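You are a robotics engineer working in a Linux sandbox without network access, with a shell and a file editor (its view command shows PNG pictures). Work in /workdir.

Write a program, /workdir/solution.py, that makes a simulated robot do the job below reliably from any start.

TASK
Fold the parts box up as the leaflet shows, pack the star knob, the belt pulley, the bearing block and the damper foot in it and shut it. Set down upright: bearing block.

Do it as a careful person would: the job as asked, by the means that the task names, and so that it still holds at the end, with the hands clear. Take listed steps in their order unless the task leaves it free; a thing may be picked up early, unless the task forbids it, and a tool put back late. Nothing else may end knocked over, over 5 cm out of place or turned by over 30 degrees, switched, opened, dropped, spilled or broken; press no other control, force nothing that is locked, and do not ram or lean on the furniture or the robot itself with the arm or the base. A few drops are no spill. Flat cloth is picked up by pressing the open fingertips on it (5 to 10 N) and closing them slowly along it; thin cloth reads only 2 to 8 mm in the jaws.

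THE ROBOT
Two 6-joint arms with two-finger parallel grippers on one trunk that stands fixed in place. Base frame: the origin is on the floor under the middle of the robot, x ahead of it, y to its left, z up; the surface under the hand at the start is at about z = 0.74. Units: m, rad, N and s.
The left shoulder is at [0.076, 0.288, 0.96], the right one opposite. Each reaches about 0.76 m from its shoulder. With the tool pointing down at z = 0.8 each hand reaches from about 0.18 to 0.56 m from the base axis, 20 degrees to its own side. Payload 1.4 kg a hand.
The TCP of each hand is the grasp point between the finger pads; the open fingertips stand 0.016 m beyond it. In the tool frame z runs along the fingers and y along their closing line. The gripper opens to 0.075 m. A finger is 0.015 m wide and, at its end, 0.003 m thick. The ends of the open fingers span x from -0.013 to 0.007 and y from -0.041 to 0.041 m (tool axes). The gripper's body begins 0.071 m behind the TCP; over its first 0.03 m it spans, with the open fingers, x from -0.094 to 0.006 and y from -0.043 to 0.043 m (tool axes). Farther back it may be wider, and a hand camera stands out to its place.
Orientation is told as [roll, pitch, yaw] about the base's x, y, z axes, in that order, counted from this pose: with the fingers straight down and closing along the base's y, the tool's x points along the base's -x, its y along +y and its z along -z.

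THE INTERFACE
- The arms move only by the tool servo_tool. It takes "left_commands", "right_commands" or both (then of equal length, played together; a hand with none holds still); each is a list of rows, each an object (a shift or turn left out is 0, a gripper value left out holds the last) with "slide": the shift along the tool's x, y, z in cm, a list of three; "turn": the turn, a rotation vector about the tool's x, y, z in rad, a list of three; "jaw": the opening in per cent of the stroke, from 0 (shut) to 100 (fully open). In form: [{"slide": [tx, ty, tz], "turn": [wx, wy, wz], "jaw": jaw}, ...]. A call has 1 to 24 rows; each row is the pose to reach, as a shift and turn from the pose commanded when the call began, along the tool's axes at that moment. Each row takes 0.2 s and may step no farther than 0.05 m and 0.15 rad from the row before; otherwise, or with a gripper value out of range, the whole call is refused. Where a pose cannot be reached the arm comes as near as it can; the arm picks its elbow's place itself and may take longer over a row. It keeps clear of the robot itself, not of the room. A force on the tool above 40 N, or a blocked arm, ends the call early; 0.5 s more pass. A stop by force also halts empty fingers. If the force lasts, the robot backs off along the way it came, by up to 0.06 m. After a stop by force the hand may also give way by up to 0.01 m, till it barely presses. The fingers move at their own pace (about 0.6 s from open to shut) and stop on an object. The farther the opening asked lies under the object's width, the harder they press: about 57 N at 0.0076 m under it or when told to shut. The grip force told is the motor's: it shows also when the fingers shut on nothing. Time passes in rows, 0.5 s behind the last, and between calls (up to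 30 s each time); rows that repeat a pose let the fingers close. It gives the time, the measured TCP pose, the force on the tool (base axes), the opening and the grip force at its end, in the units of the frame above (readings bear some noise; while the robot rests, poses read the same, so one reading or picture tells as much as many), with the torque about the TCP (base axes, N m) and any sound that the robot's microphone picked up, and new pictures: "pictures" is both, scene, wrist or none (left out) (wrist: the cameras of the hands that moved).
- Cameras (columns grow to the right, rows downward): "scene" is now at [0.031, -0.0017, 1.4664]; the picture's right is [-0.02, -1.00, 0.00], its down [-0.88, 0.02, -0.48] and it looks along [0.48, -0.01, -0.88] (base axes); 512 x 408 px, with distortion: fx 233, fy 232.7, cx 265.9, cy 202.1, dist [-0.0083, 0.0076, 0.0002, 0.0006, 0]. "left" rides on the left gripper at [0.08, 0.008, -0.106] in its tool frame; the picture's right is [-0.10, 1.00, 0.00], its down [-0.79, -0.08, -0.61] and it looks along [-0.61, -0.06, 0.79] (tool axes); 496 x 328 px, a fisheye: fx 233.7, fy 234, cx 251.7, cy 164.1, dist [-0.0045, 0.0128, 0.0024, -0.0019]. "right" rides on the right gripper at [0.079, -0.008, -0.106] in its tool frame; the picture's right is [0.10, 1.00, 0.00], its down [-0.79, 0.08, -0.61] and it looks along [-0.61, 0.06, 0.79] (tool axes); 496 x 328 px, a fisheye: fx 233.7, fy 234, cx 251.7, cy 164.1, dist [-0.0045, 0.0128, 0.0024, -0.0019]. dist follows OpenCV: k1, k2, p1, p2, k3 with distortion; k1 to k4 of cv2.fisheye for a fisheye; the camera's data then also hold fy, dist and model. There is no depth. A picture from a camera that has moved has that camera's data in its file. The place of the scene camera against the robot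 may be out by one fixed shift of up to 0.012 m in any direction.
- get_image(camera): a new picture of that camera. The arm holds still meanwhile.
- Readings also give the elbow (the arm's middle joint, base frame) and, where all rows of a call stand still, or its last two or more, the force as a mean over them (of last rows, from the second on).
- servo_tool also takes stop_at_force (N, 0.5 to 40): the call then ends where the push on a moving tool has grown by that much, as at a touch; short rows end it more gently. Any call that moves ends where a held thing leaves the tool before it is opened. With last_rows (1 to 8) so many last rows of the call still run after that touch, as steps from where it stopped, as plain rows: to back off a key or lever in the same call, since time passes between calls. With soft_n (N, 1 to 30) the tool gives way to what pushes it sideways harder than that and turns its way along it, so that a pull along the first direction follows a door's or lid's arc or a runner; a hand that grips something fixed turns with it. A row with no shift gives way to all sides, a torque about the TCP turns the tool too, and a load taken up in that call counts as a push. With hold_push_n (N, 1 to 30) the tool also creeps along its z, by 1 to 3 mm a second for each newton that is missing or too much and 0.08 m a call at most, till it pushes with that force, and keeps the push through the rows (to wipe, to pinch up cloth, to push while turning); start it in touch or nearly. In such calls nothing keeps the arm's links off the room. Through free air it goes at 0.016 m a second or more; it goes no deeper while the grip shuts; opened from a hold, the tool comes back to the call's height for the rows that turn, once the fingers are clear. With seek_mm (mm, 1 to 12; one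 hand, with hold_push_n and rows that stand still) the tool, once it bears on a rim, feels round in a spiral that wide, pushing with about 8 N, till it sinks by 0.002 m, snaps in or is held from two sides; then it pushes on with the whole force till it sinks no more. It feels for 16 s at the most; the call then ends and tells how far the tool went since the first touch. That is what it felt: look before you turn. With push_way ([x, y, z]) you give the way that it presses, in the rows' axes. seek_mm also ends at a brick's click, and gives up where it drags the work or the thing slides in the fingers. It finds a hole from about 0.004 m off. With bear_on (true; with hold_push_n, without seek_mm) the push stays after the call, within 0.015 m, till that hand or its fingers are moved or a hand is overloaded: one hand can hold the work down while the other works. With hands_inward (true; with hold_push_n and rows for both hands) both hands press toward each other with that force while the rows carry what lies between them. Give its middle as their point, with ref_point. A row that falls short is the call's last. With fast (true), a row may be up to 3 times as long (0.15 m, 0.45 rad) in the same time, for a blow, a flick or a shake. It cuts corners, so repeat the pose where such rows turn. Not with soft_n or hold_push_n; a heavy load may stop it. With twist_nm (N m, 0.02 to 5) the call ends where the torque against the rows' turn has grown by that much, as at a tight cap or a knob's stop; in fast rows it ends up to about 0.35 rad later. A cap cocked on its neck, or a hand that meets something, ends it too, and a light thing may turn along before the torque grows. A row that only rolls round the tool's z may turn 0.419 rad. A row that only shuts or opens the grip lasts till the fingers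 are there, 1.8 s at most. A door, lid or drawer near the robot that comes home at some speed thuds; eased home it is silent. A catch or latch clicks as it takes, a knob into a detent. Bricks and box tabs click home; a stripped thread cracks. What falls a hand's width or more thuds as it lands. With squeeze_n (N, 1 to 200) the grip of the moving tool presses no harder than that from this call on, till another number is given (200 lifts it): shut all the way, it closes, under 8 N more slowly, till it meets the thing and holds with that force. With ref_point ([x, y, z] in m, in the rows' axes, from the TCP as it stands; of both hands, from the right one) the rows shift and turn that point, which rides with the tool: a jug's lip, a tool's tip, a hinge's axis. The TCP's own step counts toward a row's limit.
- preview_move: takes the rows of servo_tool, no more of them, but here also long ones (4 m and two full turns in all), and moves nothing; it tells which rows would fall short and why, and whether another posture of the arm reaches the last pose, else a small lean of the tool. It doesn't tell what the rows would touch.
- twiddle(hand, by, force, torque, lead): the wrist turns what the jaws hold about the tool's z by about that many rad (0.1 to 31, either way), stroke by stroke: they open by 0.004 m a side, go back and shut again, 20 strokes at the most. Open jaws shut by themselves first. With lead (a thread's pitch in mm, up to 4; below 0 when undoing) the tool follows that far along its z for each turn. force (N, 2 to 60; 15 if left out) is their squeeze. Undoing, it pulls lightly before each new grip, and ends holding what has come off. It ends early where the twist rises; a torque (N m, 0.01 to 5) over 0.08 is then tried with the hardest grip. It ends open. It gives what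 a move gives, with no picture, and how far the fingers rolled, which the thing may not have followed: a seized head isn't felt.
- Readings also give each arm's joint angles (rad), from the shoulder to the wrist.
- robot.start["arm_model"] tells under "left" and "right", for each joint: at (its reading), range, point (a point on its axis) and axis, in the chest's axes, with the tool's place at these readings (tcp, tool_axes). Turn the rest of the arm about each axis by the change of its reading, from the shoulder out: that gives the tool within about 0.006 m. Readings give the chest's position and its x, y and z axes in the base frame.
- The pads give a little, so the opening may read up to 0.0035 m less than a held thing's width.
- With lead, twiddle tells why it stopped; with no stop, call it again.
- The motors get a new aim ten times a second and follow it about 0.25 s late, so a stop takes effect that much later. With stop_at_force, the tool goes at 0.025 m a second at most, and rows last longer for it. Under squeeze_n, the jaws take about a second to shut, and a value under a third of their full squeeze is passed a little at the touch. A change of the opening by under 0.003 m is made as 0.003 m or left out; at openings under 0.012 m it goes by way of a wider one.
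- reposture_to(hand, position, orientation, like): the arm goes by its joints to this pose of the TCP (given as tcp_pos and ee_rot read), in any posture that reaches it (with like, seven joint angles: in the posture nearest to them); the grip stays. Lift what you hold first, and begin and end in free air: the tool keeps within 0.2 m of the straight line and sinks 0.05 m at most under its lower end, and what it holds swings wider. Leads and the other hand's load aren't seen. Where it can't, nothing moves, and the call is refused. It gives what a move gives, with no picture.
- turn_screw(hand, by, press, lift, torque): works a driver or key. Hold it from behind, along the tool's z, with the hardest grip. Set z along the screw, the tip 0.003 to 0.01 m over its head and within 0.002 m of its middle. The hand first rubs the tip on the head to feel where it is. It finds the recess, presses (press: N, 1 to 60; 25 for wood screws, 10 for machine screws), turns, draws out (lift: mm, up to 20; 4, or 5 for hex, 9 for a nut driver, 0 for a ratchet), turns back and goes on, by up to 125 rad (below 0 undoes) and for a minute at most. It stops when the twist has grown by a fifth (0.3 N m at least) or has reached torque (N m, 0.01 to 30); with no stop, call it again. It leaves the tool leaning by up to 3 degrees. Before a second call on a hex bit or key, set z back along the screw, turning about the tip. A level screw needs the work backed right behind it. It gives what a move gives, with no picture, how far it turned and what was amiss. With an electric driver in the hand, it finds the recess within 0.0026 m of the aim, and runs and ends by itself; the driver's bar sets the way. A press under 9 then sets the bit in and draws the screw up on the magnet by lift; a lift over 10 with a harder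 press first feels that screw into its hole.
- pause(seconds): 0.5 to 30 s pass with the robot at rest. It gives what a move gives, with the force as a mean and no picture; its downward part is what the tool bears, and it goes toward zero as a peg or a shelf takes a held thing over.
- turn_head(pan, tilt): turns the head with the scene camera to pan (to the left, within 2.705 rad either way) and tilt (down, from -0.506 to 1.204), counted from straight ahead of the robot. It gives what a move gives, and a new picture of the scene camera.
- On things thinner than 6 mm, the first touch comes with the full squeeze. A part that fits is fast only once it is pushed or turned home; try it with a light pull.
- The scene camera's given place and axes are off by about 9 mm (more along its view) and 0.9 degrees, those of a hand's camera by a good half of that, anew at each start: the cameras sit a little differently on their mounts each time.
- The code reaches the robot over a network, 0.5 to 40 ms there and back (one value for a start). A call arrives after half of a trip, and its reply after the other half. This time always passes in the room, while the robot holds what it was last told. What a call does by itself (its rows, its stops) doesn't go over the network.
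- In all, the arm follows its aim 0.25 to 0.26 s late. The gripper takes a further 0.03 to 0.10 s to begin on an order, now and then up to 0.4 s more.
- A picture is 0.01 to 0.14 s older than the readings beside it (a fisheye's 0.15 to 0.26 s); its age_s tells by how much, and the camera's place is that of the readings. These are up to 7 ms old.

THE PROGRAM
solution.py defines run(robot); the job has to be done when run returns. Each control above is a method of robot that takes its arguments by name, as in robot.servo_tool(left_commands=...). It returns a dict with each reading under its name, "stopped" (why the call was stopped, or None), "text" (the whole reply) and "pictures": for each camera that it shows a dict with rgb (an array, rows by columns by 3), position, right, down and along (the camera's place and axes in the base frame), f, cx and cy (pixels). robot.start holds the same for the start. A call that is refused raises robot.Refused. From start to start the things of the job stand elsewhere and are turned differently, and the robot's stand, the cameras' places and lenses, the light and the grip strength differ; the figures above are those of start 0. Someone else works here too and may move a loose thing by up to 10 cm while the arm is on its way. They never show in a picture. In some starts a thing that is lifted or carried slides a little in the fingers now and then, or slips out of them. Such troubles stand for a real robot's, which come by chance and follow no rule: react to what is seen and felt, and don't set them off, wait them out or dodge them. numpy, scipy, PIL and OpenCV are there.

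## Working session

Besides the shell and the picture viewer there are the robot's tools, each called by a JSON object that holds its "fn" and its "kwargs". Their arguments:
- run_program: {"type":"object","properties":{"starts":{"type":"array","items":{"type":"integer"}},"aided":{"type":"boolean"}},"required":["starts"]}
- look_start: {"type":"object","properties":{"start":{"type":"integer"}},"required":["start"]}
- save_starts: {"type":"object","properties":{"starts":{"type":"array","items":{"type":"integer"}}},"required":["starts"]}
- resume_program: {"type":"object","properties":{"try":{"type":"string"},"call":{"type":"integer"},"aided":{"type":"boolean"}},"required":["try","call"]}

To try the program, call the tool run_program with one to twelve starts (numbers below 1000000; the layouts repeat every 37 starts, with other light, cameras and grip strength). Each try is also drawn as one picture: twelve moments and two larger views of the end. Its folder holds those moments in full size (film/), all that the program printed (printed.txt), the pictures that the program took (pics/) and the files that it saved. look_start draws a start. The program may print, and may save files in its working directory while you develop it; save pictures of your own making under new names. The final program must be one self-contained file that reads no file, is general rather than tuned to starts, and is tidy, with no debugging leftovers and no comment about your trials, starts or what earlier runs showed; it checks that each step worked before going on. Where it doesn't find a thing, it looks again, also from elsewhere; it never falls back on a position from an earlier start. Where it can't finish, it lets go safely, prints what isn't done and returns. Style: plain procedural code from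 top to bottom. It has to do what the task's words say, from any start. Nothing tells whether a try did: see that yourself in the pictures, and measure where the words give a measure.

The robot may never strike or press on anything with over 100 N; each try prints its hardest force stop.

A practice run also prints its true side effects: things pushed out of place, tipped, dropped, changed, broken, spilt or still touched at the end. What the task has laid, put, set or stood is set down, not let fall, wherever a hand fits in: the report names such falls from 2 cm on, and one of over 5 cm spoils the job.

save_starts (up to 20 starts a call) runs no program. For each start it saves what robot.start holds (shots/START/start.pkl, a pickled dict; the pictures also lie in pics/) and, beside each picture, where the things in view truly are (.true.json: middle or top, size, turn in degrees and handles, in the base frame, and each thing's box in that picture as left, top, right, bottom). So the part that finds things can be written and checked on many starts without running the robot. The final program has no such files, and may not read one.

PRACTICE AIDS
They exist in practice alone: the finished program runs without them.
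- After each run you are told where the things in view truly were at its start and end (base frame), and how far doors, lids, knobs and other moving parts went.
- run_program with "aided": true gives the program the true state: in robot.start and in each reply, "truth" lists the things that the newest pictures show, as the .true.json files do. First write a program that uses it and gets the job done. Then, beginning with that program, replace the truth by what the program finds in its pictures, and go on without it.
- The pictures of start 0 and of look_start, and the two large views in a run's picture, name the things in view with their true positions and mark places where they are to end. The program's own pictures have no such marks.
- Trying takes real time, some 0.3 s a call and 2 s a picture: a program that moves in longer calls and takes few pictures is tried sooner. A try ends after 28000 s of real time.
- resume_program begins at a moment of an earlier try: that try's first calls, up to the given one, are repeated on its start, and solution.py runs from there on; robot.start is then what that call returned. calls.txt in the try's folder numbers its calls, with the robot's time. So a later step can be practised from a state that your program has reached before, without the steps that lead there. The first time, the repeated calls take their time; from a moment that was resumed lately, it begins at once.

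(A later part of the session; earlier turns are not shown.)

View /workdir/v/retry159.png

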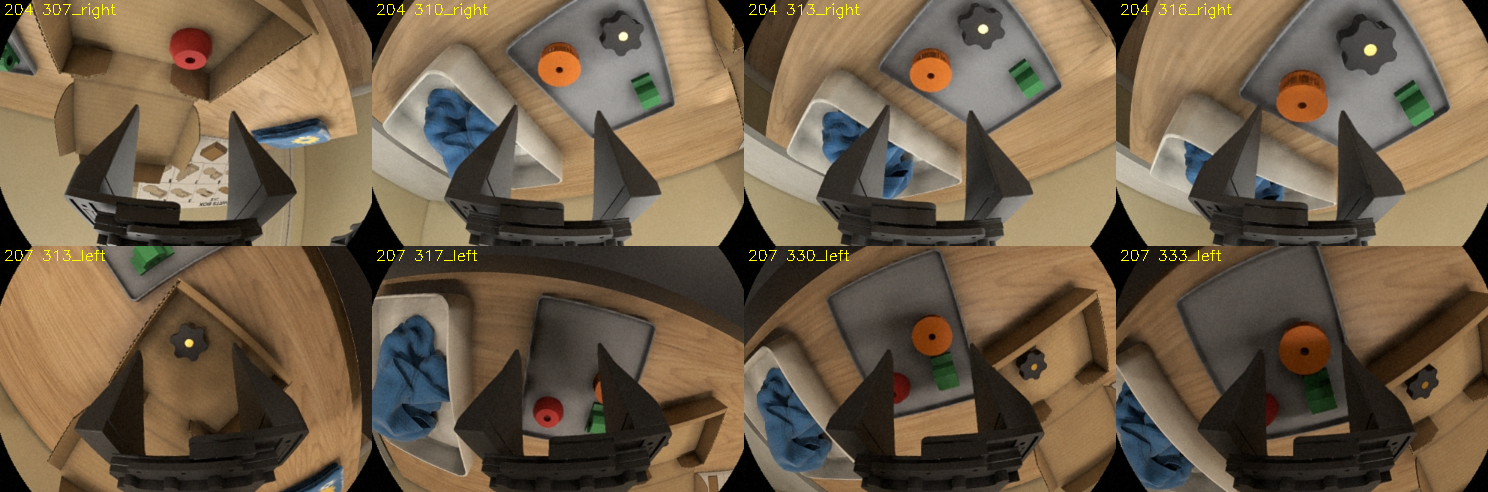

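```bash
cd /workdir && ls runs/159_start204/pics/*.png | xargs -n1 basename | sort -n | awk -F_ '$1>320' | tr '\n' ' '; ls runs/159_start207/film | head -20; python - <<'EOF'
import cv2,numpy as np,glob
def tile(f,l):
    t=cv2.resize(cv2.imread(f),(372,270)); cv2.putText(t,l,(3,14),0,.5,(0,255,255),1); return t
F=sorted(glob.glob('runs/159_start207/film/*.png'))
a=[tile(f'runs/159_start204/pics/{f}.png','204 '+f) for f in ('331_right','334_right','337_right','343_right')]
b=[tile(f,'207 '+f.split('/')[-1]) for f in (F[0],F[3],F[7],F[11])]
cv2.imwrite('v/retry159b.png',np.vstack([np.hstack(a),np.hstack(b)]))
EOF
```

```text
322_right.png 331_right.png 334_right.png 337_right.png 343_left.png 343_right.png 345_left.png 345_right.png 347_scene.png 350_right.png 353_right.png 359_right.png 367_right.png 371_right.png 374_right.png 380_right.png 388_right.png 390_left.png 390_right.png 392_left.png 392_right.png 403_left.png 403_right.png 405_left.png 405_right.png 437_left.png 437_right.png 439_left.png 439_right.png 00_0s.png
01_39s.png
02_78s.png
03_108s.png
04_163s.png
05_228s.png
06_326s.png
07_454s.png
08_627s.png
09_707s.png
10_828s.png
11_924s.png
```

View /workdir/v/retry159b.png

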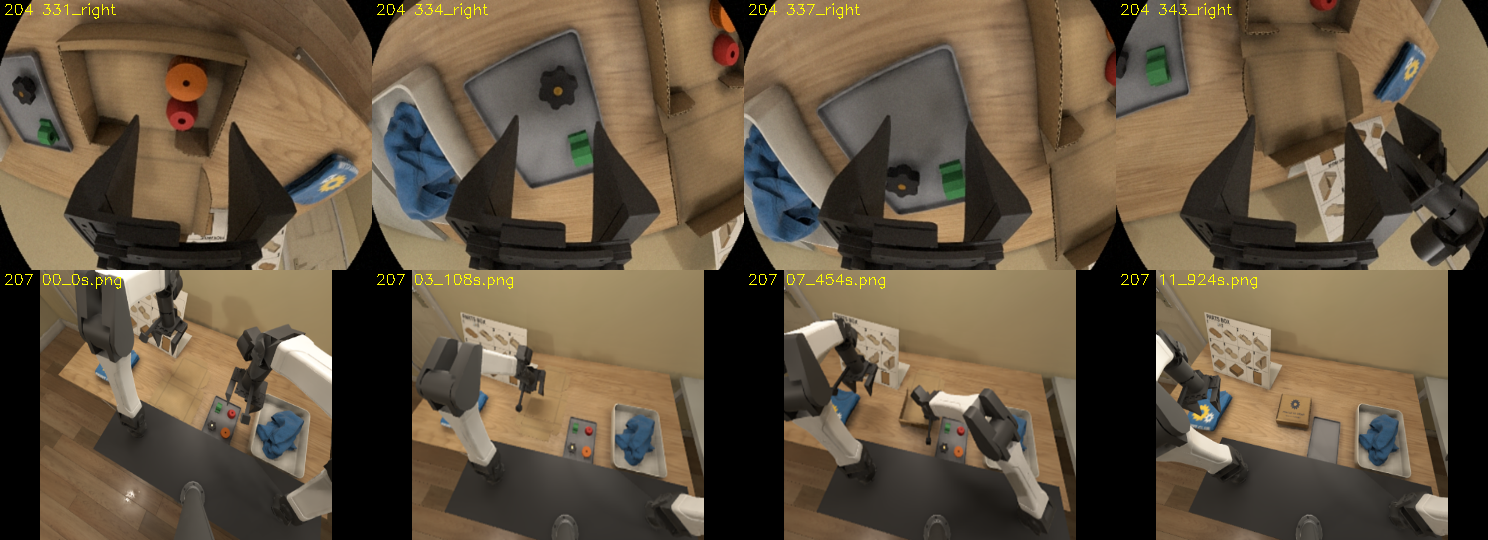

